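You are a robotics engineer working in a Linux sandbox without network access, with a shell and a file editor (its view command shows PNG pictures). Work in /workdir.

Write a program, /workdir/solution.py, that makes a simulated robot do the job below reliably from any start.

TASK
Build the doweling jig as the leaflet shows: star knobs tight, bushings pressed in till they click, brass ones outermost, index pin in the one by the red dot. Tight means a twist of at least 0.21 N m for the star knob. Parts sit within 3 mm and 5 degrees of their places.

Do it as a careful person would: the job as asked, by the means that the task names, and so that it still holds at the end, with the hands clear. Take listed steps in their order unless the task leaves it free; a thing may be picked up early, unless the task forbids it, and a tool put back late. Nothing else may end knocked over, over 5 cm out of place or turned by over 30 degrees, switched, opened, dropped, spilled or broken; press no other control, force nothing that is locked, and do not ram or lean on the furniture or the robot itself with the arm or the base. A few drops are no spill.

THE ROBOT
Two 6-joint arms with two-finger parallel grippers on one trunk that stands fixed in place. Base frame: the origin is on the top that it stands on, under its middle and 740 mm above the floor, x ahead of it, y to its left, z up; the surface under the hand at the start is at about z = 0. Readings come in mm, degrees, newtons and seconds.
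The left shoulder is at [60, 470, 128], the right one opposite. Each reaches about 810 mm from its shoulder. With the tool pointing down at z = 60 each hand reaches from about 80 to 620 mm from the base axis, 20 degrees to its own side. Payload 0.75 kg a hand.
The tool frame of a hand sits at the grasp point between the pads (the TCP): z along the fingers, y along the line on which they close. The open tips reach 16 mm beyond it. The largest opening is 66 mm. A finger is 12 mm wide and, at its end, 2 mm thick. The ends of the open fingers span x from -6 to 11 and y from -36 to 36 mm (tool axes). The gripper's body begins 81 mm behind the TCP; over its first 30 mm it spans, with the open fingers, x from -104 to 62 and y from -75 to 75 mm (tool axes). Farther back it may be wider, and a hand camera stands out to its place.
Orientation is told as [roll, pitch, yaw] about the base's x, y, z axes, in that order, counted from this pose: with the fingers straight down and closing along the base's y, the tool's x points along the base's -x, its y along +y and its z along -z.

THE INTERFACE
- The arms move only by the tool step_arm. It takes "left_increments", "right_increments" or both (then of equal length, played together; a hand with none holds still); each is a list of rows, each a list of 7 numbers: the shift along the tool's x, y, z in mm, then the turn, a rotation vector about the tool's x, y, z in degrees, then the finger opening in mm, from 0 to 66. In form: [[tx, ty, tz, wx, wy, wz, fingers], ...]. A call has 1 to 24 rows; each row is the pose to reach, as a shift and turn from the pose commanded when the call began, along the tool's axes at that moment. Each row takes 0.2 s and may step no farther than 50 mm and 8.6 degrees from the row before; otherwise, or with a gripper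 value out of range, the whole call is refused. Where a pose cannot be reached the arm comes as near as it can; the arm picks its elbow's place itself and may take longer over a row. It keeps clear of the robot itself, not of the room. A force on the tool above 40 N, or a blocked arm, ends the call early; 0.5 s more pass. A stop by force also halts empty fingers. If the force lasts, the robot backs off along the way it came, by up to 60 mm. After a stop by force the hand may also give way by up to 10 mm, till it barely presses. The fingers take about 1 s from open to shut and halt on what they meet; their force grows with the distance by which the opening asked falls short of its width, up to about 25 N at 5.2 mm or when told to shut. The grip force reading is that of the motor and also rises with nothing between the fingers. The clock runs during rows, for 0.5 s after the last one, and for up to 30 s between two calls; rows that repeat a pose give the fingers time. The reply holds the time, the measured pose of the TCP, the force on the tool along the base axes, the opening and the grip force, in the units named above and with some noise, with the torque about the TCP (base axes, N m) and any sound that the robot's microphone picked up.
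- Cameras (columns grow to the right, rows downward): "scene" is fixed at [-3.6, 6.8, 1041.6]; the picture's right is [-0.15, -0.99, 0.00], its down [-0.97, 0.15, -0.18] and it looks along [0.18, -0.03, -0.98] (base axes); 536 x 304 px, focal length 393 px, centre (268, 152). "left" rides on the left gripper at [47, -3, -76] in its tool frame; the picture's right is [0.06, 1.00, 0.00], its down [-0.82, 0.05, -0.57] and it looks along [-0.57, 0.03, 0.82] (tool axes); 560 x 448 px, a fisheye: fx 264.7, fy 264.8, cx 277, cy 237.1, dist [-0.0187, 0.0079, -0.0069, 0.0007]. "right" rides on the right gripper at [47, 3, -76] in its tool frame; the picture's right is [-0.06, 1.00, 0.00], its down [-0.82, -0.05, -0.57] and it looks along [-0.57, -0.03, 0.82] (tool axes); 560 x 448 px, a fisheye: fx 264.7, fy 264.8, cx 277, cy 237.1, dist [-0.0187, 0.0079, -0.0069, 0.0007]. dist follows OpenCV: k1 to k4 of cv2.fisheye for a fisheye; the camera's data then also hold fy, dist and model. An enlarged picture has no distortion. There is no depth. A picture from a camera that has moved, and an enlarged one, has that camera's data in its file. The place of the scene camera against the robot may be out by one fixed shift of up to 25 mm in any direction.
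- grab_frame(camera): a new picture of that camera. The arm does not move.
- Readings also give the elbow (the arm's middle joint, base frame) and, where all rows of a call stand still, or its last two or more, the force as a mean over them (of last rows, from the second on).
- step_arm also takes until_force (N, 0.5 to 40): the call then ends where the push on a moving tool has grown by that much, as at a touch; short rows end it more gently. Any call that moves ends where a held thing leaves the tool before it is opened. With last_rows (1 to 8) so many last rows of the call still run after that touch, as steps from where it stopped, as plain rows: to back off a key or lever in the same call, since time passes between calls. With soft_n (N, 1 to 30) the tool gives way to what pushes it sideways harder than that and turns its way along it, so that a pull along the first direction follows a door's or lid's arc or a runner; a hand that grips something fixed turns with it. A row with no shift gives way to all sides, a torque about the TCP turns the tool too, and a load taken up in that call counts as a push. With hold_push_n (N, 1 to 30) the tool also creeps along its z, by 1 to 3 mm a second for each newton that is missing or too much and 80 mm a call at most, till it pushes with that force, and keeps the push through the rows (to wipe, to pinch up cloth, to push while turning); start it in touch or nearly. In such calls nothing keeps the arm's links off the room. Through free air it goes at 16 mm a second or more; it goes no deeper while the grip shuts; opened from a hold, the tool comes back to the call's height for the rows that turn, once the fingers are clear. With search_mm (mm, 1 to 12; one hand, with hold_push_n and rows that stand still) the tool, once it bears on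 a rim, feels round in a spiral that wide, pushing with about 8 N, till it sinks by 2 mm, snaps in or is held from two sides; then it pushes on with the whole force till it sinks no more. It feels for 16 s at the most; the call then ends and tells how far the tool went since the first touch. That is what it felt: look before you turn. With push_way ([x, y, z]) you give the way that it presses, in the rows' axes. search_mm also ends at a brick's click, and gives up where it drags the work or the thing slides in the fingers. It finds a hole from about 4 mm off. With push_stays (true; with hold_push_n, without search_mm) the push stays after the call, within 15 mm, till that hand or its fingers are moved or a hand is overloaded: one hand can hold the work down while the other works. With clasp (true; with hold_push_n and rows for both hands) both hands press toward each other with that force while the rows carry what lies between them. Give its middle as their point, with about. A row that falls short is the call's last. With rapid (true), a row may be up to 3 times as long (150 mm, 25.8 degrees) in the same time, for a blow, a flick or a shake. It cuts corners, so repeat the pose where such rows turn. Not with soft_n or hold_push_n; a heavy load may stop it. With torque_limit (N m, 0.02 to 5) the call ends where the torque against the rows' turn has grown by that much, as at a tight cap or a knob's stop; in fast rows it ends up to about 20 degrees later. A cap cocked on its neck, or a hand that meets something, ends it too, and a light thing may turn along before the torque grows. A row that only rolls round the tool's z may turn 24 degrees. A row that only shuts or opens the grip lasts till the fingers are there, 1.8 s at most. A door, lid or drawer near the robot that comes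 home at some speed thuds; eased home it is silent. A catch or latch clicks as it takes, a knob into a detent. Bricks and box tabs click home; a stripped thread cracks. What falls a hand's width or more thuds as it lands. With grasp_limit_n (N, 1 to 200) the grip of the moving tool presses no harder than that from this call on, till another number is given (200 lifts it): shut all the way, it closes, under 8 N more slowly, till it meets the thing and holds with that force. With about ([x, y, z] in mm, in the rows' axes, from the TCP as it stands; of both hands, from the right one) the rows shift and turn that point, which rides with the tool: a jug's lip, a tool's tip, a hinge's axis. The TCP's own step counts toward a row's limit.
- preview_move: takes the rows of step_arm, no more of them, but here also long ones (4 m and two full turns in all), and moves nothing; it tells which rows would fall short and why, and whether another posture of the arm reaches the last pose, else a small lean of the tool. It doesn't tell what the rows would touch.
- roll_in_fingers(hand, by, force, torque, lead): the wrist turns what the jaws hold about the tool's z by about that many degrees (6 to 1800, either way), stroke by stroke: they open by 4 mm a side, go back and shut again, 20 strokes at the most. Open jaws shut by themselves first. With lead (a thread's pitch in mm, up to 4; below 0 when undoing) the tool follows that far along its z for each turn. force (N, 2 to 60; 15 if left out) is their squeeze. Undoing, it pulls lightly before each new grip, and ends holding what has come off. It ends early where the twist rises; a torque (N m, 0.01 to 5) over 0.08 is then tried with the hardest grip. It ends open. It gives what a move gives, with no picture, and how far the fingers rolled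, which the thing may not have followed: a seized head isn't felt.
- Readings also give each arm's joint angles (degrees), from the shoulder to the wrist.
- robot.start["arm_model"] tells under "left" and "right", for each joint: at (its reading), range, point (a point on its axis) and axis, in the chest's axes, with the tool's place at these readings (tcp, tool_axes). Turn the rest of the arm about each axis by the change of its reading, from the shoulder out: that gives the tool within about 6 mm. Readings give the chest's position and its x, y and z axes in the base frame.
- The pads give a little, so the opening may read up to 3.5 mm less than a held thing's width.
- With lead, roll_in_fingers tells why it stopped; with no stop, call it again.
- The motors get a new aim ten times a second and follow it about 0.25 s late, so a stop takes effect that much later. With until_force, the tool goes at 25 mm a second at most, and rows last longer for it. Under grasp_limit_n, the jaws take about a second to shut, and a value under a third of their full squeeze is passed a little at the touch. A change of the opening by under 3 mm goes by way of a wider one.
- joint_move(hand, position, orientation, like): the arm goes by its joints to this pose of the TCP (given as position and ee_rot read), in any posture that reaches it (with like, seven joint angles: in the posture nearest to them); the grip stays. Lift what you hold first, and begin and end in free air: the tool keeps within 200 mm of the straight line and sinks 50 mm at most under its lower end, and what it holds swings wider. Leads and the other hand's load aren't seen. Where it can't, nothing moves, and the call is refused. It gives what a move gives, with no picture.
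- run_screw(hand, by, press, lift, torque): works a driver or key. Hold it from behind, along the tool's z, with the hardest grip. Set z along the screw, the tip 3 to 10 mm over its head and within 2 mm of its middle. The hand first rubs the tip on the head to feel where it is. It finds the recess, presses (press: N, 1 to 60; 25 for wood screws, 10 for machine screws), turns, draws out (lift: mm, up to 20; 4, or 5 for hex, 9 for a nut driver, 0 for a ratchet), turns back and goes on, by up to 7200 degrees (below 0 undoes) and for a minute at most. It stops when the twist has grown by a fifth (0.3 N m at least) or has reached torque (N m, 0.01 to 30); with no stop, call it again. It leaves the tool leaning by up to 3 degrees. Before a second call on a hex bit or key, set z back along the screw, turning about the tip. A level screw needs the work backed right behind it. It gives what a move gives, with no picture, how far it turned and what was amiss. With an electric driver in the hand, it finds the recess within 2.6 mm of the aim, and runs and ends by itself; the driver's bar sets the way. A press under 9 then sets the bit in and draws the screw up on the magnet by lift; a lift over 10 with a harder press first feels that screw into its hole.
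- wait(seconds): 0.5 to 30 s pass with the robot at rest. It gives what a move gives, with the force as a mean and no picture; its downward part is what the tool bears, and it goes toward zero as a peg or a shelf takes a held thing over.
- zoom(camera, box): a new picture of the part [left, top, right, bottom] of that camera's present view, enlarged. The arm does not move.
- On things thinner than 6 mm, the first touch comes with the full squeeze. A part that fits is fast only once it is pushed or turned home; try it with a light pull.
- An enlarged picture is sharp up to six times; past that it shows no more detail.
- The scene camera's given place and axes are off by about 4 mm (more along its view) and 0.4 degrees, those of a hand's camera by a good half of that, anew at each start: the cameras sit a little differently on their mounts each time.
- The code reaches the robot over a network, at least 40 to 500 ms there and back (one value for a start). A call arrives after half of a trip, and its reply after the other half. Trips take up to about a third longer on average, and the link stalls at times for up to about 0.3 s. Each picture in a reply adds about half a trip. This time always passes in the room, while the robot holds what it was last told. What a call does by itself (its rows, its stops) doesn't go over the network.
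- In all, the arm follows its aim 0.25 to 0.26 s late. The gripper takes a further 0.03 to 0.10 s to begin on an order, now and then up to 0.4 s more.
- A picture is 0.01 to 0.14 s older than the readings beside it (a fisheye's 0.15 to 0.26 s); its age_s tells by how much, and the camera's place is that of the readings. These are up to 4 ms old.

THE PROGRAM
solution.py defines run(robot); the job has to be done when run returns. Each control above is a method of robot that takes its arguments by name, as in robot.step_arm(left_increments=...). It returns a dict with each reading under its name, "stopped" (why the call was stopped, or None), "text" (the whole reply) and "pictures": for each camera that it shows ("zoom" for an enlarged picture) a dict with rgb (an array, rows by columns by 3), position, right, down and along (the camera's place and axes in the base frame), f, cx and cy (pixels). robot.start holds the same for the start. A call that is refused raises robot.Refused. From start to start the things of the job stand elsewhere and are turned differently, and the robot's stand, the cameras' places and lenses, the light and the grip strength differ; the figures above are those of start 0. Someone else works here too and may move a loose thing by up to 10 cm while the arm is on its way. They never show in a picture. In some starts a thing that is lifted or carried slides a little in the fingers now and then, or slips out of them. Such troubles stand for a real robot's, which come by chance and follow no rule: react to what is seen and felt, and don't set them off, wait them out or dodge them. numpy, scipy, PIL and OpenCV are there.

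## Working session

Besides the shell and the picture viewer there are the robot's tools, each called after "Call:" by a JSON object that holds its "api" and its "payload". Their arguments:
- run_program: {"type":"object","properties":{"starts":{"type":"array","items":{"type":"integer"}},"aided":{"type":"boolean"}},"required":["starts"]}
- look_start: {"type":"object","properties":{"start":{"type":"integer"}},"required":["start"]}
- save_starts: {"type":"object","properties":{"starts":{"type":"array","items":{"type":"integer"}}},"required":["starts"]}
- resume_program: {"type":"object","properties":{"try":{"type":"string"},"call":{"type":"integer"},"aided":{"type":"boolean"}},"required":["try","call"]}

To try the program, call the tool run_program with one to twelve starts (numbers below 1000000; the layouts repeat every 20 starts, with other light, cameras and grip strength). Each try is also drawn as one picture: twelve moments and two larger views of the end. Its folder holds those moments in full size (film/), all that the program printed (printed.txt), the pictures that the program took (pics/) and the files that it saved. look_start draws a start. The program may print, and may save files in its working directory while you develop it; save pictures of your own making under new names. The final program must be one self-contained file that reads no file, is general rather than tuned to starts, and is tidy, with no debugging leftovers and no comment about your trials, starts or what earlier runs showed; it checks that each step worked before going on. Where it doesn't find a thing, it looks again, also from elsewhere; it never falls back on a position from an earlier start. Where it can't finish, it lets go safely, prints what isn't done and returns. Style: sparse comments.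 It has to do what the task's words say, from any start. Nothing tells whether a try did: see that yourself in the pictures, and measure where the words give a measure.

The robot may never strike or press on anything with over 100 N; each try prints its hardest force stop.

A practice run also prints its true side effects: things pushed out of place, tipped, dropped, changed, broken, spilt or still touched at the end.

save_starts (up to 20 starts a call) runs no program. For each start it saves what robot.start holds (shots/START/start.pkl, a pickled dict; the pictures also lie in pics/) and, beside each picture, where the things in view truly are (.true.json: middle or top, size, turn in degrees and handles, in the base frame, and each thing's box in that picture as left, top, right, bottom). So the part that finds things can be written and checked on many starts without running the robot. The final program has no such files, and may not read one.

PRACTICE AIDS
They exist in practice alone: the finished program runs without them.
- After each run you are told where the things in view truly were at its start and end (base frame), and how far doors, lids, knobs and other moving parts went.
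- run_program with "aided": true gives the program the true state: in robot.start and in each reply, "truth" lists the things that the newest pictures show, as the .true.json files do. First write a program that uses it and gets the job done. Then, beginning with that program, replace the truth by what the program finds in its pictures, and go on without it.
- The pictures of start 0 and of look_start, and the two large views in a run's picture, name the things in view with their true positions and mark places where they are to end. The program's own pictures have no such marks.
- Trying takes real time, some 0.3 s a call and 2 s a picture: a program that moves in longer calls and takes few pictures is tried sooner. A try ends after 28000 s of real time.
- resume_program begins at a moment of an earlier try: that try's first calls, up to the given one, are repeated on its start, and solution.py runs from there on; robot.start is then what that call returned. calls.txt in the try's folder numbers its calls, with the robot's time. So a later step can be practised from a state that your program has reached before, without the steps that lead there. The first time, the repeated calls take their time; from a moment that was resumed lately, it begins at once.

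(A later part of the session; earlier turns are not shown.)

```bash
cd /workdir && cat src/e_arm.py src/f_cell.py src/h_move.py
```

```text
# ---------------------------------------------------------------- arms

JOINTS = [0, 1, 3, 4, 5, 6]
SHOULDER, ELBOW, ROLL = np.eye(6)[[1, 2, 5]]
WRIST = np.array([0, 0, 0, 1, 1, 1])
SHAKE = np.array([3.5, -3.5, 3.5, -3.5, 2.5, -1.5, 0.8, -0.4, 0]) * DEG
LIGHT, FIRM = 6, 200
UPPER_ARM, FOREARM, HAND = 305.9, 300.0, 199.8
JOINT_STIFFNESS = np.array([8.0, 8.0, 8.0, 3.0, 3.0, 3.0]) / DEG
SCATTER = np.diag(np.array([0.18, 0.45, 0.4, 0.15, 0.27, 0.25]) * DEG) ** 2


class Trouble(Exception):
    """A step that did not go as it should."""


def facing(p, heading):
    return pose(p, yawed(heading) @ TOOL_DOWN)


def lean_and_heading(T):
    lean = align(-UP, T[:3, 2])
    return turn_of(lean), yaw_of(lean.T @ T[:3, :3] @ TOOL_DOWN)


class Arm:
    """One arm: where its tool truly is, and moves that allow for the joints' friction."""

    def __init__(self, cell, side):
        self.cell, self.belief, self.side = cell, cell.belief, side
        start = cell.robot.start
        model = start["arm_model"][side]
        chest = pose(start["chest position"], np.array(start["chest axes"]).T)
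        self.zero = np.array(model["at"])[JOINTS] * DEG
        self.range = np.array(model["range"])[JOINTS] * DEG
        self.points = apply(chest, np.array(model["point"])[JOINTS])
        self.axes = unit(np.array(model["axis"])[JOINTS] @ chest[:3, :3].T)
        U, _, Vt = np.linalg.svd(np.array(model["tool_axes"]).T)
        self.tip = chest @ pose(model["tcp"], U @ Vt)
        self.fisheye = View(start["pictures"][side])
        self.mount = inv(self.stated(start)) @ self.fisheye.stated
        knuckles = np.vstack([self.fisheye.rgb[280:330, u:u + 40].reshape(-1, 3) for u in (20, 500)]).mean(0) + 1
        self.white = knuckles / knuckles.mean()
        self.belief.set((side, "base"), pose(self.points[1]), doubt([8, 6, 3], [0.4, 0.4, 0.01]))
        self.belief.set((side, "joints"), np.zeros(6), np.diag(np.array([1, 0.5, 0.5, 2.7, 2.7, 2.7]) * DEG) ** 2)
        self.belief.set((side, "mount"), self.mount, doubt([2, 2, 3], 0.3))
        self.belief.set((side, "flex"), np.eye(4), doubt(0.4, 0.08))
        self.q, self.anchor, self.asked, self.squeeze = self.zero, self.zero, OPEN, FIRM
        self.held, self.parked, self.missed = None, False, []
        self.read(start)
        self.forget_command()

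    def chain(self, q):
        """The tool's pose for these joint angles, and its Jacobian in the tool's axes."""
        T, points, axes = np.eye(4), [], []
        for p, a, angle in zip(self.points, self.axes, q - self.zero):
            points.append(apply(T, p))
            axes.append(T[:3, :3] @ a)
            R = turn(a * angle)
            T = T @ pose(p - R @ p, R)
        T, axes = T @ self.tip, np.array(axes)
        return T, np.hstack([np.cross(axes, T[:3, 3] - points) @ T[:3, :3], axes @ T[:3, :3]]).T

    def solve(self, T, q):
        for _ in range(25):
            now, J = self.chain(q)
            step = np.linalg.solve(J, gap(now, T))
            q = q + step * min(1, 0.3 / max(abs(step).max(), 1e-9))
            if abs(step).max() < 1e-4:
                return q
        raise Trouble(f"the {self.side} arm cannot reach {T[:3, 3].round()}")

    def stated(self, reply):
        R = Rotation.from_euler("xyz", reply[self.side + "_ee_rot"], degrees=True).as_matrix()
        return pose(reply[self.side + "_position"], R @ TOOL_DOWN)

    def read(self, reply):
        stated = self.stated(reply)
        self.opening = reply[self.side + "_gripper_width"]
        self.force = np.array(reply[self.side + "_contact_force"])
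        self.twist = abs(reply[self.side + "_moment"] @ stated[:3, 2])
        way = gap(self.chain(self.q)[0], stated)
        kept = np.exp(-np.linalg.norm(way[:3]) / 250 - np.linalg.norm(way[3:]) / (80 * DEG))
        self.belief.fade((self.side, "flex"), kept, doubt(0.4, 0.08))
        self.belief.set((self.side, "noise"), np.eye(4), doubt(0.12, 0.05))
        angles = np.array(reply[self.side + "_joint angles"])[JOINTS] * DEG
        T, J = self.chain(angles)
        self.q = angles + J.T @ np.linalg.solve(J @ J.T + doubt(0.15, 0.01) / DEG ** 2, gap(T, stated))

    def frame(self, q=None):
        belief, side = self.belief, self.side
        T, J = self.chain((self.q if q is None else q) + belief.value[side, "joints"])
        links = Frame(pose(-self.points[1]) @ T, J @ belief.pick((side, "joints")))
        return belief.frame((side, "base")) @ links @ belief.frame((side, "flex")) @ belief.frame((side, "noise"))

    @property
    def T(self):
        return self.frame().T

    @property
    def shoulder(self):
        return self.belief.value[self.side, "base"][:3, 3]

    def camera(self, q=None):
        return self.frame(q) @ self.belief.frame((self.side, "mount"))

    def shown(self, T, X):
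        """The share of the points that the hand's camera would show with the tool at T."""
        X, eye = apply(inv(T), X), self.mount[:3, 3]
        shown = self.fisheye.shows(self.fisheye.project(apply(inv(self.mount), X)), 12)
        if self.held:
            shown &= ~Group([(self.held.shape, self.held.local)]).hides(eye, X, -2)
        return (shown & ~behind_fingers(eye, X, self.opening if self.held else OPEN)).mean()

    def joints_for(self, T, near):
        value, side = self.belief.value, self.side
        links = pose(self.points[1]) @ inv(value[side, "base"]) @ T @ inv(value[side, "flex"])
        bent = near + ELBOW * lack(near @ ELBOW, 20 * DEG)
        return self.solve(links, bent + value[side, "joints"]) - value[side, "joints"]

    def dead_band(self, q):
        """The middle and half the width of the range in which each joint's command leaves it stuck."""
        reach = np.linalg.norm((self.chain(q)[0][:3, 3] - self.points[1])[:2])
        load = reach / 500 * bool(self.held and self.held.kind.big)
        low = -np.array([0.12, np.clip(reach / 232 - 0.12, 0.75, 2.3) + 0.4 * load, 0.92, 0.1, 0.14 + 0.15 * load, 0.17])
        high = np.array([0.12, -0.17 - 0.27 * load, -0.04, 0.1, 0.14 + 0.1 * load, 0.17])
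        return (high + low) / 2 * DEG, (high - low) / 2 * DEG

    def forget_command(self):
        self.command = self.q + self.dead_band(self.q)[0]
        self.vague = np.diag(np.array([0.2, 0.4, 0.4, 0.2, 0.4, 1.0]) * DEG) ** 2

    def send(self, rows, command, options):
        """Rows count from the robot's last command, which is known only by how the joints followed."""
        self.asked = rows[-1][6]
        rows = {self.side + "_increments": np.array(rows).tolist()}
        reply = self.cell.call("step_arm", **rows, **options, grasp_limit_n=self.squeeze)
        (A, before), (B, after) = self.chain(self.command), self.chain(command)
        carry = np.linalg.solve(after, adjoint(inv(B) @ A) @ before)
        self.command, self.vague = command, carry @ self.vague @ carry.T + (0.01 * DEG) ** 2 * np.eye(6)
        if reply["stopped"] or "out of reach" in reply["text"]:
            self.forget_command()
        return reply

    def bearing(self, p):
        return np.arctan2(p[1] - self.shoulder[1], p[0] - self.shoulder[0]) / DEG

    def roll(self, T):
        return wrap(lean_and_heading(T)[1] - self.bearing(T[:3, 3]))

    def posture(self, T):
        """The elbow's place, the wrist's distance from the shoulder, and the wrist's bend and roll."""
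        wrist = apply(T, [0, 0, -HAND]) - self.shoulder
        far = np.linalg.norm(wrist)
        rise = np.arcsin(wrist[2] / far) + np.arccos(min((UPPER_ARM ** 2 + far ** 2 - FOREARM ** 2) / (2 * UPPER_ARM * far), 1))
        elbow = UPPER_ARM * (np.cos(rise) * unit(wrist * [1, 1, 0]) + np.sin(rise) * UP)
        x, y, z = unit(wrist - elbow) @ T[:3, :3]
        return elbow + self.shoulder, far, np.arccos(z) / DEG, np.arctan2(y, -x) / DEG

    def slack(self, T):
        """How far the pose keeps from the limits of the arm, and the elbow from the wall."""
        elbow, far, bend, _ = self.posture(T)
        return min(596 - far, far - 150, 3 * (120 - bend), 3 * (bend - 15), elbow[1] - self.cell.wall - 62)

    def eased(self, T):
        """T, leant toward or away from the shoulder as far as these limits ask."""
        axis = np.cross(unit((T[:3, 3] - self.shoulder) * [1, 1, 0]), UP)
        leant = (pose(T[:3, 3], turn(axis * deg * DEG) @ T[:3, :3]) for deg in sorted(range(-45, 46), key=abs))
        return next((other for other in leant if self.slack(other) >= 0), T)

    def line(self, A, B, step=15.0):
        """Poses from A to B that turn the way the wrist can."""
        a, b = (np.r_[T[:3, 3], lean_and_heading(T)[0] / DEG, self.bearing(T[:3, 3]) + self.roll(T)] for T in (A, B))
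        n = int(max(np.linalg.norm((b - a)[:3]), 3 * np.linalg.norm((b - a)[3:])) / step) + 2
        return [pose(x[:3], turn(x[3:6] * DEG) @ yawed(x[6]) @ TOOL_DOWN) for x in np.linspace(a, b, n)]

    def play(self, joints, opening=None, then=None, push=0.0, touching=False, rest=1, driven=True, **options):
        """One call through these joint angles, after which the fingers may go to `then`. `push` (N) bears down
        without bending the wrist away. Joints that are `driven` are led by as much as their friction asks."""
        self.asked = self.asked if opening is None else opening
        joints, origin, aims, way = np.array([self.q, *joints]), inv(self.chain(self.command)[0]), [], np.zeros(6)
        for k, q in enumerate(joints[1:], 1):
            change = q - joints[k - 1]
            change = np.where(abs(change) > 0.04 * DEG, change, joints[-1] - joints[k - 1])
            way = np.where(abs(change) > 0.06 * DEG, np.sign(change), way) * driven
            (T, J), (middle, half) = self.chain(q), self.dead_band(q)
            bear = J[:3].T @ -T[2, :3] * push / 1000 / JOINT_STIFFNESS
            lag = middle + half * np.where(way, way, np.sign(bear) * (abs(bear) > 0.05 * DEG))
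            aims.append(gap(np.eye(4), origin @ self.chain(q + lag + bear)[0]) / ([1] * 3 + [DEG] * 3))
        rows = [np.zeros(6)]
        for aim in aims + aims[-1:] * rest:
            step = aim - rows[-1]
            rows.append(rows[-1] + step / max(1, np.linalg.norm(step[:3]) / 49, np.linalg.norm(step[3:]) / 8.5))
        openings = [self.asked] * len(aims) + [self.asked if then is None else then] * rest
        reply = self.send(np.c_[rows[1:], openings], q + lag + bear, options)
        moved = (way != 0) & (np.ptp(joints, axis=0) > 0.4 * DEG)
        if moved.any() and not (touching or push or reply["stopped"]):
            gain = self.vague[:, moved] @ np.linalg.inv((self.vague + SCATTER)[moved][:, moved])
            self.command = self.command + gain @ (self.q + lag - self.command)[moved]
            self.vague = self.vague - gain @ self.vague[moved]
        return reply

    def follow(self, path, pace=36.0, **options):
        """Along a path at `pace` mm a row at the most, easing in and out."""
        steps = np.array([gap(A, B) for A, B in zip(path, path[1:])])
        rows = np.maximum(np.linalg.norm(steps[:, :3], axis=1) / pace, np.linalg.norm(steps[:, 3:], axis=1) / (7 * DEG))
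        marks = np.r_[0, np.cumsum(rows + 1e-9)]
        calls = int(marks[-1] / 19.5) + 1
        for begin in np.arange(calls) * marks[-1] / calls:
            n = int(np.ceil(marks[-1] / calls + min(2, 2 * marks[-1])))
            speed = np.minimum(1, np.minimum(np.arange(1, n + 1), np.arange(n, 0, -1)) / 3)
            joints = [self.q]
            for x in np.interp(begin + np.cumsum(speed) / speed.sum() * marks[-1] / calls, marks, range(len(path))):
                i = min(int(x), len(steps) - 1)
                joints.append(self.joints_for(path[i] @ nudge(steps[i] * (x - i)), joints[-1]))
            reply = self.play(joints[1:], **options)
            if reply["stopped"]:
                raise Trouble(f"the {self.side} arm {reply['stopped']}")

    def go(self, T, pace=36.0, **options):
        self.follow(self.line(self.T, T), pace, **options)

    def rise(self, mm, pace=12.0, **options):
        self.go(self.eased(raised(self.T, mm)), pace, **options)

    def short_of(self, T, mm):
        """The pose from which the shoulder alone lowers the tool onto T."""
        axis = np.cross(UP, unit((T[:3, 3] - self.shoulder) * [1, 1, 0]))
        R = turn(-axis * mm / np.linalg.norm((T[:3, 3] - self.shoulder)[:2]))
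        return pose(self.shoulder - R @ self.shoulder, R) @ T

    def to_go(self, T, tip):
        """The turns of shoulder and wrist that bring a point of the tool to where it lies at T."""
        joints = [1, 3, 4, 5]
        J = (adjoint(pose(-np.asarray(tip, float))) @ self.chain(self.q)[1])[[0, 1, 2, 5]][:, joints]
        change = np.zeros(6)
        change[joints] = np.linalg.solve(J, gap(self.T @ pose(tip), T @ pose(tip))[[0, 1, 2, 5]])
        return change

    def aim(self, T, tip, mm=0.35, deg=3.0):
        """Sets the wrist so that the shoulder alone leads to T. A shake of the last joint keeps the others from sticking."""
        for ease in np.linspace(1, 2.5, 6):
            change = self.to_go(T, tip) * WRIST
            if np.linalg.norm(change[3:5]) * (HAND + tip[2]) < ease * mm and abs(change[5]) < ease * deg * DEG:
                return
            q = self.q + change
            self.play([q + ROLL * angle for angle in SHAKE], touching=True, driven=False)
            self.command = self.command + self.q - q

    def dip(self, T, tip, **options):
        change = self.to_go(T, tip) * SHOULDER
        n = int(abs(change[1]) / (0.25 * DEG)) + 1
        return self.play([self.q + change * k / n for k in range(1, n + 1)][-20:], **options)

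    def wiggle(self, T, tip, mm, push):
        """Feels round T in a spiral, bearing down and twisting the held part to and fro by a millimetre."""
        twist = min(SHAKE[0], 1 / np.linalg.norm(apply(self.held.local, self.held.shape.cloud())[:, :2], axis=1).max())
        spiral = [self.to_go(pose(mm * min(k / 14, 1) * yawed(k * 45)[0]) @ T, tip) + ROLL * twist * (-1) ** k for k in range(1, 22)]
        self.play([self.q + change * WRIST for change in spiral + [self.to_go(T, tip)]], push=push)

    def spin(self, deg, rate=24.0, lead=0.0, then=None, **options):
        """Rolls the last joint alone, clockwise as seen from above."""
        rows = [[0, 0, lead * share, 0, 0, deg * share, self.asked]
                for share in np.linspace(0, 1, int(np.ceil(abs(deg) / rate)) + 1)[1:]]
        command = self.command + ROLL * deg * DEG * self.chain(self.q)[1][5, 5]
        command = self.solve(self.chain(command)[0] @ pose([0, 0, lead]), command)
        return self.send(rows + rows[-1:] + [[*rows[-1][:6], then]] * 2 * (then is not None), command, options)

    def hover(self, **options):
        """Back to the anchor with all joints but the last. While that one turns, the others hardly stick."""
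        self.play([np.r_[self.anchor[:5], self.q[5]]], driven=False, **options)

    def fingers(self, opening):
        self.play([self.q], then=opening, rest=2)

    def grips(self, kind):
        return -3.5 < self.opening - kind.width < 4.5


# ---------------------------------------------------------------- the cell

NUDGED = doubt([4, 4, 0.05], [0.02, 0.02, 3])
SLID = doubt([2.5, 0.4, 2.5], [1.5, 7, 3])
EXACT, FAIR, ROUGH = doubt(0.1, 0.03), doubt(0.5, 0.15), doubt(1.5, 0.4)


class Cell:
    """The robot, its cameras and the parts."""

    def __init__(self, robot):
        self.robot, self.belief, self.parts = robot, Belief(), []
        self.left, self.right = self.arms = [Arm(self, side) for side in ("left", "right")]
        self.leaflets, self.wall, self.clicks = [], self.right.shoulder[1] - 85, 0

    def add(self, kind, name=None):
        self.parts.append(Part(self.belief, kind, name or kind.name))
        return self.parts[-1]

    @property
    def pole(self):
        return pose(np.mean([arm.shoulder - arm.points[1] for arm in self.arms], 0))

    def solids(self, skip=()):
        return ([(POLE, self.pole)] + [(ARM_BASE, flat(*arm.shoulder[:2], 0)) for arm in self.arms]
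                + [(LEAFLET, T) for T in self.leaflets]
                + [(part.shape, part.T) for part in self.parts if part.placed and part not in skip])

    def call(self, name, **arguments):
        try:
            reply = getattr(self.robot, name)(**arguments)
        except self.robot.Refused as refusal:
            raise Trouble(f"{name} was refused: {refusal}") from refusal
        if "left_position" in reply:
            for arm in self.arms:
                arm.read(reply)
            heard = reply["text"].partition("heard:")[2].partition("\n")[0]
            self.clicks += "snap" in heard or "click" in heard
        return reply

    def picture(self, arm, around=None):
        """A picture from a hand: the whole view, or one enlarged to hold these points."""
        if around is None:
            view = View(self.call("grab_frame", camera=arm.side)["pictures"][arm.side])
        else:
            lens = arm.fisheye
            uv = lens.project(apply(inv(arm.camera().T), around))
            half = np.clip(np.ptp(uv, axis=0).max() / 2 + 12, 48, 200)
            middle = np.clip((uv.min(0) + uv.max(0)) / 2, half, np.array([lens.w, lens.h]) - half)
            box = [int(x) for x in (*(middle - half), *(middle + half))]
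            view = View(self.call("zoom", camera=arm.side, box=box)["pictures"]["zoom"])
        view.arm, view.q, view.white = arm, arm.q, arm.white
        view.opening = arm.opening + (1.5 if arm.held else 0)
        return view

    def screen(self, view, skip=(), slack=-0.3):
        """A test for points, in the camera's frame, that the fingers or other things cover."""
        camera, mount = view.arm.camera(view.q).T, self.belief.value[view.arm.side, "mount"]
        others = Group([(shape, inv(camera) @ T) for shape, T in self.solids(skip)])
        return lambda X: behind_fingers(mount[:3, 3], apply(mount, X), view.opening) | others.hides(np.zeros(3), X, slack)

    def take_in(self, view, part, fit, noise=EXACT):
        self.belief.observe(lambda: view.arm.camera(view.q).inverse() @ part.frame(), fit.T, fit.H, fit.b, noise)

    def fit_whole(self, view, part, noise, move=np.eye(4)):
        """Fits a part and its company, as they would lie after a move."""
        group = [part] + [other for other in part.company if other.known and other.root is part.root]
        shape = Group([(other.shape, inv(part.T) @ other.T) for other in group])
        seen = view.arm.camera(view.q).inverse() @ move @ part.frame()
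        return best_fit(view, shape, seen.T, self.belief.cov(seen) + doubt(0.23, 0.04) + noise, self.screen(view, group))

    def match(self, view, part, upset=None, least=0.5, noise=EXACT):
        """Refines a part's pose, allowing for an `upset` of it. False: it isn't there; None: it is out of view."""
        fit = self.fit_whole(view, part, noise)
        if fit is None:
            return None
        if upset is not None and (fit.quality < 0.88 or fit.surprise > 15):
            moves = part.frame().J[:, self.belief.rows[part.root]]
            other = self.fit_whole(view, part, noise + moves @ upset @ moves.T)
            if other.bears_out(least) and other.merit > fit.merit + 0.05:
                self.belief.loosen(part.root, upset)
                fit = other
        if fit.bears_out(least):
            self.take_in(view, part, fit, noise)
        return fit.bears_out(least)

    def trial(self, view, kind, guess, noise, aimed=50.0, skip=()):
        """Fits a shape at a guessed frame whose bearing in this view is good to `aimed` mm."""
        seen = view.arm.camera(view.q).inverse() @ guess
        cov = self.belief.cov(seen) + noise
        ray, H = unit(inv(seen.T)[:3, 3]), np.zeros((6, 6))
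        H[:3, :3] = (np.eye(3) - np.outer(ray, ray)) / aimed ** 2
        return best_fit(view, kind.shape, seen.T, cov, self.screen(view, skip), np.linalg.inv(np.linalg.inv(cov) + H))

    def find_fingers(self, view):
        """Learns from the fingertips how the camera sits on its hand."""
        def predict():
            return self.belief.frame((view.arm.side, "mount")).inverse()
        guess = predict()
        fit = best_fit(view, finger_shape(view.opening), guess.T, self.belief.cov(guess) + doubt(0.2, 0.05),
                       lambda X: np.zeros(len(X), bool))
        if fit is not None and fit.bears_out(0.5):
            self.belief.observe(predict, fit.T, fit.H, fit.b, doubt(0.25, 0.3))


# ---------------------------------------------------------------- moving about

CRUISE, FAR_EDGE = 84.0, 600.0
OPEN_SPOTS = list(product((210.0, 290.0), (0.0, -130.0, 130.0, -250.0, 250.0)))
LEANS = (0, 10, -10, 20, -20, 30, -30, 45, -45)
UNFIT = 90.0


class Mover(Cell):
    """Chooses poses and ways that keep the hands clear of things."""

    def room(self, X, skip=()):
        """How far each point keeps from the things and the walls."""
        room = np.minimum(X[..., 1] - self.wall, FAR_EDGE - X[..., 0])
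        for shape, T in self.solids(skip):
            room = np.minimum(room, shape.distance(apply(inv(T), X)))
        return room

    def costs(self, arm, poses, opening, skip=()):
        """How awkward these poses of the hand are; from UNFIT on they won't do."""
        hand = hand_cloud(opening)
        X = np.array([apply(T, hand) for T in poses])
        room = np.minimum(self.room(X, skip), 4 * X[..., 2] + 4).min(1)
        slack = np.array([arm.slack(T) for T in poses])
        roll = np.array([max(abs(arm.roll(T)), abs(arm.posture(T)[3])) for T in poses])
        lean = np.array([180 - tilt_of(T) for T in poses])
        forearm = apply(inv(self.pole), [np.linspace(arm.posture(T)[0], apply(T, [0, 0, -HAND]), 9) for T in poses])
        missed = [sum(25 if differ(T, other, 70, 40) else 75 for other in arm.missed if apart(T, other) < 40) for T in poses]
        return (2.5 * lack(room, 9) + 0.3 * lack(slack, 20) + 0.02 * roll + 0.5 * lean + missed
                + 100 * ((room < 1) | (slack < 0) | (roll > 164) | (lean > 62) | (POLE.distance(forearm).min(1) < 50)))

    def travel(self, arm, goal, opening=None):
        self.park(self.left if arm is self.right else self.right)
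        self.cross(arm, goal, opening)

    def park(self, arm):
        if not arm.parked:
            self.cross(arm, facing([310, np.sign(arm.shoulder[1]) * 410, 215], 0))
        arm.parked = True

    def cross(self, arm, goal, opening=None):
        """Up, across and down to the goal."""
        X, start, arm.parked = hand_cloud(max(arm.asked, opening or 0)), arm.T, False
        if arm.held:
            X = np.vstack([X, apply(arm.held.local, arm.held.shape.cloud())])
        a, b = (arm.eased(raised(T, lack(apply(T, X)[:, 2].min(), CRUISE))) for T in (start, goal))
        routes = [[start, goal]] * bool(apart(start, goal) < 70) + [[start, a, b, goal]]
        for spot in sorted(OPEN_SPOTS, key=lambda p: apart(flat(*p, 0), a) + apart(flat(*p, 0), b)):
            p = [*spot, max(a[2, 3], b[2, 3])]
            routes.append([start, a, *(facing(p, arm.bearing(p) + arm.roll(T)) for T in (a, b)), b, goal])
        best = None
        for route in routes:
            path = [start] + [arm.eased(T) for A, B in pairwise(route) for T in arm.line(A, B)[1:]]
            room = self.room(np.array([apply(T, X) for T in path]), [arm.held]).min(1)
            squeeze = lack(room.min(), min(room[0] - 2, room[-1] - 2, 12))
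            if best is None or squeeze < best[0] - 1:
                best = squeeze, path
            if not squeeze:
                break
        arm.follow(best[1], opening=opening, rest=2)
        if np.linalg.norm(gap(arm.T, best[1][-1])[:3]) > 12:
            arm.missed.append(goal)
            raise Trouble(f"the {arm.side} arm fell short of {goal[:3, 3].round()}")

    def overlook(self, arm, X, z):
        """Takes the hand to about this height, where its camera sees the points well."""
        middle, poses, extra = X.mean(0), [], []
        inward = unit([250 - middle[0], 0.5 * arm.shoulder[1] - middle[1], 0])
        for shift, roll in product((0, 50, 110), range(-135, 136, 45)):
            p = np.array([*middle[:2], z]) + shift * inward
            heading = arm.bearing(p) + roll
            poses.append(arm.eased(facing(p + 20 * yawed(heading)[:, 0], heading)))
            extra.append(0.15 * shift + 60 * (1 - arm.shown(poses[-1], X)) + 0.02 * abs(roll - arm.roll(arm.T)))
        costs = self.costs(arm, poses, OPEN, [arm.held]) + extra
        self.travel(arm, poses[costs.argmin()], None if arm.held else OPEN)

    def nearest_arm(self, p):
        holding = [arm for arm in self.arms if arm.held and np.linalg.norm((p - arm.shoulder)[:2]) < 640]
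        return min(holding or self.arms, key=lambda arm: np.linalg.norm(p - arm.shoulder))

    def best_turn(self, arm, part, grip, target):
        """The cost and the turn about its own axis with which a part, gripped so, is best set at the target."""
        turns = range(0, 360, part.kind.period if part.kind.big else 15)
        poses = [target @ flat(0, 0, part.kind.clearance(grip) + 0.5, deg) @ inv(grip) for deg in turns]
        costs = self.costs(arm, poses, part.kind.opening, [part])
        return costs.min(), turns[costs.argmin()]

    def best_grasp(self, part, target, most):
        """The arm and the grip, leaning by `most` at the most, that serve best to take a part to the target, or None."""
        kind, T, options = part.kind, part.T, []
        level, tips = np.arctan2(T[2, 1], T[2, 0]) / DEG * (tilt_of(T) > 40), hand_cloud(kind.opening)[:12]
        for arm, lean in product(self.arms, (lean for lean in LEANS if abs(lean) <= most)):
            if np.linalg.norm((T[:3, 3] - arm.shoulder)[:2]) > 720 or any(cost < abs(lean) for cost, *_ in options):
                continue
            turns = level + np.arange(0, 360, min(kind.period, 180) or 15)
            poses = [T @ flat(0, 0, 0, deg) @ inv(kind.grip(lean)) for deg in turns]
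            X = np.array([apply(P, tips) for P in poses])
            lifts = np.minimum(lack(np.minimum(self.room(X, [part]), X[..., 2]).min(1), 1.3), 4)
            poses = [raised(P, mm) for P, mm in zip(poses, lifts)]
            costs = self.costs(arm, poses, kind.opening, [part]) + [40 * abs(P[2, 1]) * (not kind.big) for P in poses]
            for k in np.argsort(costs)[:1 + kind.big]:
                grip = inv(poses[k]) @ T
                onward = self.best_turn(arm, part, grip, target)[0] if costs[k] < UNFIT else UNFIT
                if onward < UNFIT:
                    options.append((costs[k] + onward, arm, grip))
        return min(options, key=lambda option: option[0])[1:] if options else None
```

```bash
cd /workdir && cat src/b_shapes.py | sed -n 90,290p; cat build.py; cat x_miss.py
```

```text
            leave = np.minimum((-b + root) / a, np.maximum(t0, t1))
            hidden |= (enter < leave) & (enter < 1) & (leave > 0)
        return hidden

    def distance(self, X):
        """How far the points X lie outside the solids."""
        beyond = [np.maximum(lo - apply(T, X), apply(T, X) - hi) for lo, hi, T in self.boxes]
        beyond += [np.stack([np.linalg.norm(X[..., :2] - c, axis=-1) - r,
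                             np.maximum(z0 - X[..., 2], X[..., 2] - z1)], -1) for c, r, z0, z1 in self.drums]
        return np.min([np.linalg.norm(np.maximum(b, 0), axis=-1) + np.minimum(b.max(-1), 0) for b in beyond], 0)


class Group:
    """Several shapes, each at its pose, seen as one."""

    def __init__(self, members):
        self.members = members

    def edges(self, eye, step):
        found = [(T, *shape.edges(apply(inv(T), eye), step)) for shape, T in self.members]
        return np.vstack([apply(T, X) for T, X, _ in found]), np.vstack([along @ T[:3, :3].T for T, _, along in found])

    def hides(self, eye, X, slack=0.15):
        return np.any([shape.hides(apply(inv(T), eye), apply(inv(T), X), slack) for shape, T in self.members], 0)


# A part's frame sits in the middle of its top face (the fence's: of its wood).
FENCE_H, STUD_H, STUD_X = 30.0, 22.5, 108.0
PLATE_H, STUD_Y, SEAT_Y, DOT_X = 12.0, 11.0, -16.5, -100.0
STEEL_X, BRASS_X = (-16.0, 16.0, -48.0, 48.0), (80.0, -80.0)
HEAD_H, PIN_HEAD_H, PIN_STANDS, PITCH = 9.0, 18.0, 16.7, 1.25
STAND_H, PEGS_X, PEG_H = 10.0, (-25.0, 25.0), 16.0
POCKETS = list(product((-75.0, -25.0, 25.0, 75.0), (-26.0, 26.0)))
TIP_Z, TIP_X, OPEN = 16.0, (9.1, -0.9), 66.0


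@dataclass(eq=False)
class Kind:
    """A sort of part. It looks the same every `period` degrees (0: round), is gripped `depth` below its top,
    has to be drawn `draw` out of its store and meets its seat `entry` above its final place, with the fingers
    at most `lean` off its axis. Once fallen, it may lie at `tilts` or stick in a thing, standing out by `stows`,
    and counts as found where a share `plain` of its edges shows."""
    name: str
    shape: Shape
    height: float
    period: float = 0.0
    width: float = 0.0
    depth: float = 0.0
    draw: float = 8.0
    entry: float = 0.0
    offset: float = 3.5
    sunk: float = 0.0
    lean: float = 45.0
    tilts: tuple = ()
    stows: tuple = ()
    plain: float = 0.7

    @property
    def opening(self):
        return min(1.3 * self.width + 6, OPEN)

    @property
    def big(self):
        return self.period >= 180

    def clearance(self, grip):
        """How far above its seat the part has to stay for the fingertips to keep off what lies below."""
        tips = apply(inv(grip), [(x, 0, TIP_Z) for x in TIP_X])
        return lack(tips[:, 2].min() + self.height - self.sunk, 1.5)

    def grip(self, lean):
        """The part's pose between fingers that lean by so many degrees against its axis."""
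        pad = min(self.depth / 2, 4)
        return pose([self.offset, 0, TIP_Z - pad], turn([0, lean * DEG, 0]) @ TOOL_DOWN) @ pose([0, 0, self.depth - pad])

    def suits(self, grip):
        """Whether the part can be set in when it lies so between the fingers."""
        off = grip[:3, 3] - self.grip(0)[:3, 3]
        if self.lean == 0 and np.linalg.norm(off[:2]) > 3:
            return False
        return 180 - tilt_of(grip) < self.lean + 4 and (not self.period or abs(off[2]) < 0.28 * max(self.depth, 16))

    @property
    def mark(self):
        """The point at which it shows most."""
        return np.array([0, 0, -min(self.height, PIN_HEAD_H) / 2])

    def standing(self, top=None):
        return [flat(0, 0, top or self.height, deg) for deg in range(0, self.period or 1, 20)]

    def lying(self):
        """Its poses on the ground when it has toppled, with its mark over the origin."""
        poses = []
        for tilt, deg in product(self.tilts, range(0, 360, 24)):
            R = yawed(deg) @ turn([0, tilt * DEG, 0]) @ yawed(self.period / 2)
            poses.append(pose([*(-R @ self.mark)[:2], -(self.shape.cloud() @ R[2]).min()], R))
        return poses


def fence_shape():
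    shape = Shape().box(259.8, 35.8, 1 - FENCE_H, 0)
    for x in (-STUD_X, STUD_X):
        shape.lathe(x, 0, [(3.95, 0), (3.95, STUD_H - 1), (3.05, STUD_H)])
    return shape


def plate_shape():
    shape = Shape().box(260, 58, -PLATE_H, 0).rim(DOT_X, SEAT_Y, 0, 5)
    for x in (-STUD_X, STUD_X):
        shape.rim(x, STUD_Y, 0, 4.3)
    for x in STEEL_X + BRASS_X:
        shape.rim(x, SEAT_Y, 0, 6.1)
    return shape


def knob_shape():
    shape = Shape().rim(0, 0, 0, 14.22, 1.08).rim(0, 0, -1.5, 15.92, 1.17, True).rim(0, 0, -11.4, 15.92, 1.17)
    return shape.drum(0, 0, 14.7, -11.4, -1.5).drum(0, 0, 13.2, -11.4, 0).drum(0, 0, 9, -24, -11.4)


def bushing_shape():
    profile = [(5.3, -21), (6, -20), (6, -HEAD_H), (8.5, -HEAD_H), (8.5, -0.8), (7.7, 0)]
    return Shape().lathe(0, 0, profile).rim(0, 0, 0, 5.0)


def pin_shape():
    profile = [(2.9, -47), (3.95, -46.2), (3.95, -PIN_HEAD_H), (7.5, 1 - PIN_HEAD_H), (7.5, -2.1), (6, 0)]
    return Shape().lathe(0, 0, profile, smooth=[-2.1])


def washer_shape():
    return Shape().lathe(0, 0, [(12.1, -3.7), (12.1, -0.4), (11.7, 0)], smooth=[-0.4]).rim(0, 0, 0, 4.4)


def stand_shape():
    shape = Shape().box(90, 40, -STAND_H, 0)
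    for x in PEGS_X:
        shape.drum(x, 0, 4, 0, PEG_H - 5)
    return shape


FENCE = Kind("fence", fence_shape(), FENCE_H, 180, width=36, depth=20)
PLATE = Kind("plate", plate_shape(), PLATE_H, 360, width=58, depth=10, draw=25, entry=STUD_H)
WASHER = Kind("washer", washer_shape(), 4, width=24, depth=5, entry=STUD_H - PLATE_H, tilts=(30,), stows=(PEG_H,))
KNOB = Kind("star knob", knob_shape(), 24, 60, width=30, depth=16, entry=STUD_H - PLATE_H - 4, offset=0, lean=0,
            tilts=(62, 90), stows=(33,), plain=0.58)
BUSHING = Kind("bushing", bushing_shape(), 21, width=17, depth=7, draw=17, entry=PLATE_H, sunk=PLATE_H, lean=20,
               tilts=(90,), stows=(HEAD_H,))
PIN = Kind("index pin", pin_shape(), 47, width=15, depth=13, draw=36, entry=47 - PIN_STANDS, tilts=(90,),
           stows=(PIN_STANDS, PIN_STANDS + HEAD_H), plain=0.45)
BLOCK = Kind("bushing block", Shape().box(200, 100, -35.5, 0), 36, 180)
STAND = Kind("washer stand", stand_shape(), STAND_H, 180)

# The leaflet leans back from its frame, which sits in the middle of its front edge.
SLOPE = pose(R=turn([0, 22 * DEG, 0]))
LEAFLET = Shape().solid((0, -210, 0), (60, 210, 286), SLOPE).solid((110, -210, 0), (193, 210, 120))
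POLE = Shape().drum(0, 0, 48, 0, 55).drum(-4, 0, 36, 0, 115).solid((-90, -20, 110), (10, 20, 420))
ARM_BASE = Shape().drum(0, 0, 108, 0, 22).drum(0, 0, 68, 0, 150).solid((-200, -60, 0), (0, 60, 60))


def finger_lines(opening, side):
    """The outline of a fingertip as its own hand's camera sees it: flank, end, inner edge."""
    y = side * opening / 2
    front, back = np.array([TIP_X[0], y, TIP_Z]), np.array([TIP_X[1], y, TIP_Z])
    heel = front + [0, side * 1.9, 0]
    flank, inner = np.array([0.197, side * 0.444, -1]), np.array([-0.349, side * 0.097, -1])
    return [(heel + 22 * flank, heel + 1.5 * flank), (front - [0.7, 0, 0], back + [0.7, 0, 0]),
            (back + 1.5 * inner, back + 35 * inner)]


def finger_shape(opening):
    shape = Shape()
    shape.lines = finger_lines(opening, -1) + finger_lines(opening, 1)
    return shape


def behind_fingers(eye, X, opening):
    """Which points, in the tool's frame, the fingers cover."""
    rays = unit(X - eye)
    hidden = np.zeros(len(X), bool)
    for side in (-1, 1):
        inside = np.array([3, side * (opening / 2 + 3), 0]) - eye
        normals = [unit(np.cross(a - eye, b - eye)) for a, b in finger_lines(opening, side)]
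        flank, end, inner = (rays @ normal * np.sign(inside @ normal) > -0.006 for normal in normals)
        hidden |= (flank | (rays @ [-0.82, 0, -0.57] > 0.02)) & end & inner
    return hidden


def hand_cloud(opening):
    """Points on the fingers and on the gripper's body, in the tool's frame."""
    fingers = [(x, side * y, TIP_Z - s) for s in (0, 6, 13, 22, 34, 50, 70) for side in (-1, 1)
               for x in np.linspace(TIP_X[1] - 0.35 * min(s, 50), TIP_X[0] + 0.2 * s, 3)
               for y in (opening / 2, opening / 2 + 2 + 0.45 * min(s, 60))]
    body = [(x, y, z) for x in np.linspace(-104, 62, 8) for y in np.linspace(-75, 75, 7) for z in (-81, -125)
            if x in (-104, 62) or abs(y) == 75]
    wrist = [(x, y, z) for x in (-45, 45) for y in (-45, 45) for z in (-170, -220)]
    return np.array(fingers + body + wrist + [(60, 0, -70)])
import glob,sys,re
parts=[open(f).read() for f in sorted(glob.glob('/workdir/src/[a-z]_*.py'))]
if sys.argv[1:]:
    parts.append('\n\n'+open('/workdir/devtail.py').read())
    for a in sys.argv[2:]: parts.append('\n'+(open(a).read() if a.endswith('.py') else a)+'\n')
else:
    parts=[re.sub(r'(?m)^ +(print\("   |report\().*\n','',p) for p in parts]
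open('/workdir/solution.py','w').write(''.join(parts))
compile(''.join(parts),'solution.py','exec')
def truth_line(tag, arm):
    r = TAP.grab_frame(camera='scene')
    p = next((t for t in r.get('truth', []) if 'plate' in t['name'] and 'rest' not in t['name']), None)
    ks = [t for t in r.get('truth', []) if 'knob' in t['name'] and np.linalg.norm(np.subtract(t['centre'][:2], arm.T[:2, 3])) < 40]
    print('   TRUE', tag, p and (p['centre'], p['yaw'], p['tilt']), [(k['centre'], k['yaw'], k['tilt']) for k in ks], 'hand z %.1f w %.1f' % (arm.T[2, 3], arm.opening))
_home, _start, _lifts = Job.home, Job.start_knob, Job.lifts_jig
OFF = {}
def home(self, arm, mm=0.0):
    return pose(OFF.get('now', np.zeros(3))) @ _home(self, arm, mm)
def start(self, arm, low, high):
    k = OFF[arm.held] = OFF.get(arm.held, 0) + 1
    a = np.random.default_rng(TAP.n).uniform(0, 360)
    OFF['now'] = yawed(a)[0] * {1: 4.5 if arm.held is self.knobs[0] else 3.2}.get(k, 0)
    print('   INJECT offset', OFF['now'])
    try: _start(self, arm, low, high)
    finally: OFF['now'] = np.zeros(3)
def lifts(self, arm):
    checkpoint(self, '%d_p' % TAP.n)
    r = _lifts(self, arm); truth_line('pulled %s' % r, arm); return r
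Job.home, Job.start_knob, Job.lifts_jig = home, start, lifts
```

```bash
cd /workdir && grep -n -A70 "INJECT" runs/033_start196/detail.txt | grep -v "fit " | cut -c1-200 | sed -n 1,150p
```

```text
141:   INJECT offset [4.4 0.9 0. ]
142-  #136 match plate ok  q0.99 n113 s4 b27 [1.  1.2 0.5]
143-  #138 match star knob ok  q0.82 n236 s0 b69 / q0.82 n236 s0 b69 [-0.   0.  -0.1] grip [ 0.1 -0.   0.5] tilt 0.7
144-  #138 match plate ok  q0.69 n83 s2 b19 [-0.   0.3 -0.1]
145-  #142 aimed [0.5 0.7 7.8] [ 0.8 -0.1 -0. ] F [-0.1  6.9  0. ] w 28.8
146-  #143 dipped [ 0.1 -0.3 -0.3] [-0.   0.3  0. ] F [-1.4 -9.   7.3] w 28.8
147-  #144 match star knob ok  q0.78 n247 s0 b69 / q0.78 n247 s0 b69 [ 0.  -0.   0.1] grip [0.1 0.  0.4] tilt 0.7
148-   pull 7.7 rose 0.87 stayed 0.84
149-   pull 7.7 rose 0.83 stayed 0.93
150-   TRUE pulled False ([235.0, 34.0, 36.0], 159.0, 0) [([137.0, 62.0, 73.0], -47.0, 2)] hand z 80.8 w 29.2
151-Trying again: the star knob did not take the thread.
152:   INJECT offset [ 0. -0.  0.]
153-  #154 match plate ok  q0.88 n139 s1 b31 / q0.87 n140 s0 b31 [ 0.3  0.6 -0.3]
154-  #156 match star knob BAD q0.17 n233 s7 b13 / q0.69 n238 s3 b60 [0. 0. 0.] grip [0.1 0.  0.5] tilt 0.6
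155-  #156 match star knob ok  q0.17 n233 s7 b13 / q0.69 n238 s0 b60 [-0.1  0.2  3.5] grip [-0.1 -0.1 -3. ] tilt 3.2
156-  #156 match plate ok  q0.74 n82 s7 b19 [ 0.6 -0.5 -0.1]
157-  #159 aimed [0.1 0.6 4.7] [ 0.8 -0.4 -0.2] F [0.5 4.5 1.3] w 28.8
158-  #160 dipped [-0.2 -0.3 -1.1] [ 0.1 -0.1 -0.2] F [ -2.4 -14.7   6.5] w 28.8
159-  #161 match star knob ok  q0.70 n254 s3 b64 / q0.69 n253 s0 b62 [-0.2  0.2 -0.1] grip [-0.4 -0.1 -2.9] tilt 3.4
160-   pull 6.3 rose 0.86 stayed 0.76
161-   pull 6.3 rose 0.83 stayed 0.68
162-   TRUE pulled True ([237.0, 35.0, 40.0], 159.0, 2) [([132.0, 63.0, 70.0], -47.0, 2)] hand z 75.3 w 27.5
163-   regrip [132.4  64.1  68.6] rise 3.6 27.5 idle 0.0 [-0.4 -5.8  1.3]
164-   stroke 405 [133.3  64.8  68.7] twist 0.07 [0.9 1.8 0.2]
165-   regrip [132.6  63.7  69.3] rise 2.4 27.8 idle 0.01 [-0.1  0.4  0.2]
166-   stroke 585 [133.3  63.6  68.8] twist 0.05 [ 1.6 10.9 -0.3]
167-   regrip [128.2  64.5  69.5] rise 1.6 30.8 idle 0.01 [-1.  -0.3  0. ]
168-   stroke 765 [132.2  64.   69.5] twist 0.05 [ -2.3 -11.4  -0.1]
169-   regrip [129.5  64.3  69.8] rise 0.4 29.8 idle 0.04 [0.5 1.3 0.2]
170-  #181 step_arm STOP: stopped in row 3 (right hand): the held thing left the tool; the commanded pose is now the measured one
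171-   stroke 802 [135.3  63.8  70. ] twist 0.00 [-0.1  1.4  0.9]
172-   step 0.03 [ 1.9  5.  15.2] [136.8  64.2  69.2]
173-   step 0.08 [ 3.7 12.5 18.3] [137.8  63.9  69.2]
174-   step 0.10 [ 3.5 13.3 17.4] [139.2  63.1  69.2]
175-   step 0.04 [ 1.  -5.6 14.1] [140.   62.4  69.2]
176-  #189 step_arm STOP: stopped in row 6 (right hand): the held thing left the tool; the commanded pose is now the measured one
177-   stroke 897 [137.7  61.8  69.5] twist 0.01 [ 0.6  0.7 -0.2]
178-   step 0.08 [3.3 2.8 7.7] [138.1  59.1  59.4]
179-   step 0.12 [ 1.7 -5.7  7. ] [138.3  59.1  59.4]
180-   step 0.11 [2.1 3.6 9.9] [138.5  59.   59.4]
181-   step 0.01 [ 2.7  9.4 11.5] [138.6  59.   59.4]
182-   stroke 945 [137.6  60.3  62.7] twist 0.06 [ 1.1 -0.7 -4.2]
183-   regrip [132.   63.1  68.8] rise 6.5 0.5 idle 0.0 [ 1.5 12.1 -1.6]
184-Trying again: the fingers have lost the star knob.
185-  #206 match plate BAD q0.33 n97 s1 b14 / q0.44 n135 s2 b25 [0. 0. 0.]
186-Trying again: the plate is not where it was.
187-  #210 trial plate q0.94 n149 s0 b46
188-  #210 trial plate q0.62 n136 s0 b19
189-  #213 match plate ok  q0.89 n279 s2 b114 [-0.1  0.6  0.3]
190-  #214 match star knob ok  q0.25 n258 s3 b31 / q0.74 n259 s6 b78 [ 0.6 -0.5 -0.2]
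191-Trying again: the star knob lies otherwise than it seemed.
192-  #218 match plate ok  q0.81 n221 s2 b76 / q0.86 n222 s1 b83 [-0.4 -0.4  0.1]
193-  #219 match star knob ok  q0.66 n249 s3 b55 / q0.65 n249 s1 b54 [0.5 0.2 0.3]
194-Trying again: there is no room to turn the knob.
195-  #228 match plate ok  q0.85 n222 s0 b82 / q0.85 n222 s0 b82 [0.  0.1 0.1]
196-  #229 match star knob ok  q0.66 n249 s3 b57 / q0.65 n249 s2 b56 [ 0.3 -0.3  0.1]
197-Trying again: there is no room to turn the knob.
198-  #239 match plate ok  q0.88 n222 s1 b84 [ 0.2 -0.4  0.1]
199-  #240 match star knob ok  q0.66 n250 s3 b59 / q0.66 n250 s3 b59 [ 0.2 -0.3 -0. ]
200-Trying again: there is no room to turn the knob.
201-  #251 match plate ok  q0.90 n224 s1 b88 [-0.5 -0.3  0.3]
202-  #252 match star knob ok  q0.65 n249 s3 b56 / q0.65 n249 s2 b56 [0.3 0.1 0.1]
203-Stopped: there is no room to turn the knob. Not done: star knob, star knob, steel bushing, steel bushing, steel bushing, steel bushing, brass bushing, brass bushing, index pin.
204-sim 531 s real 783 s cpu 38 s
```

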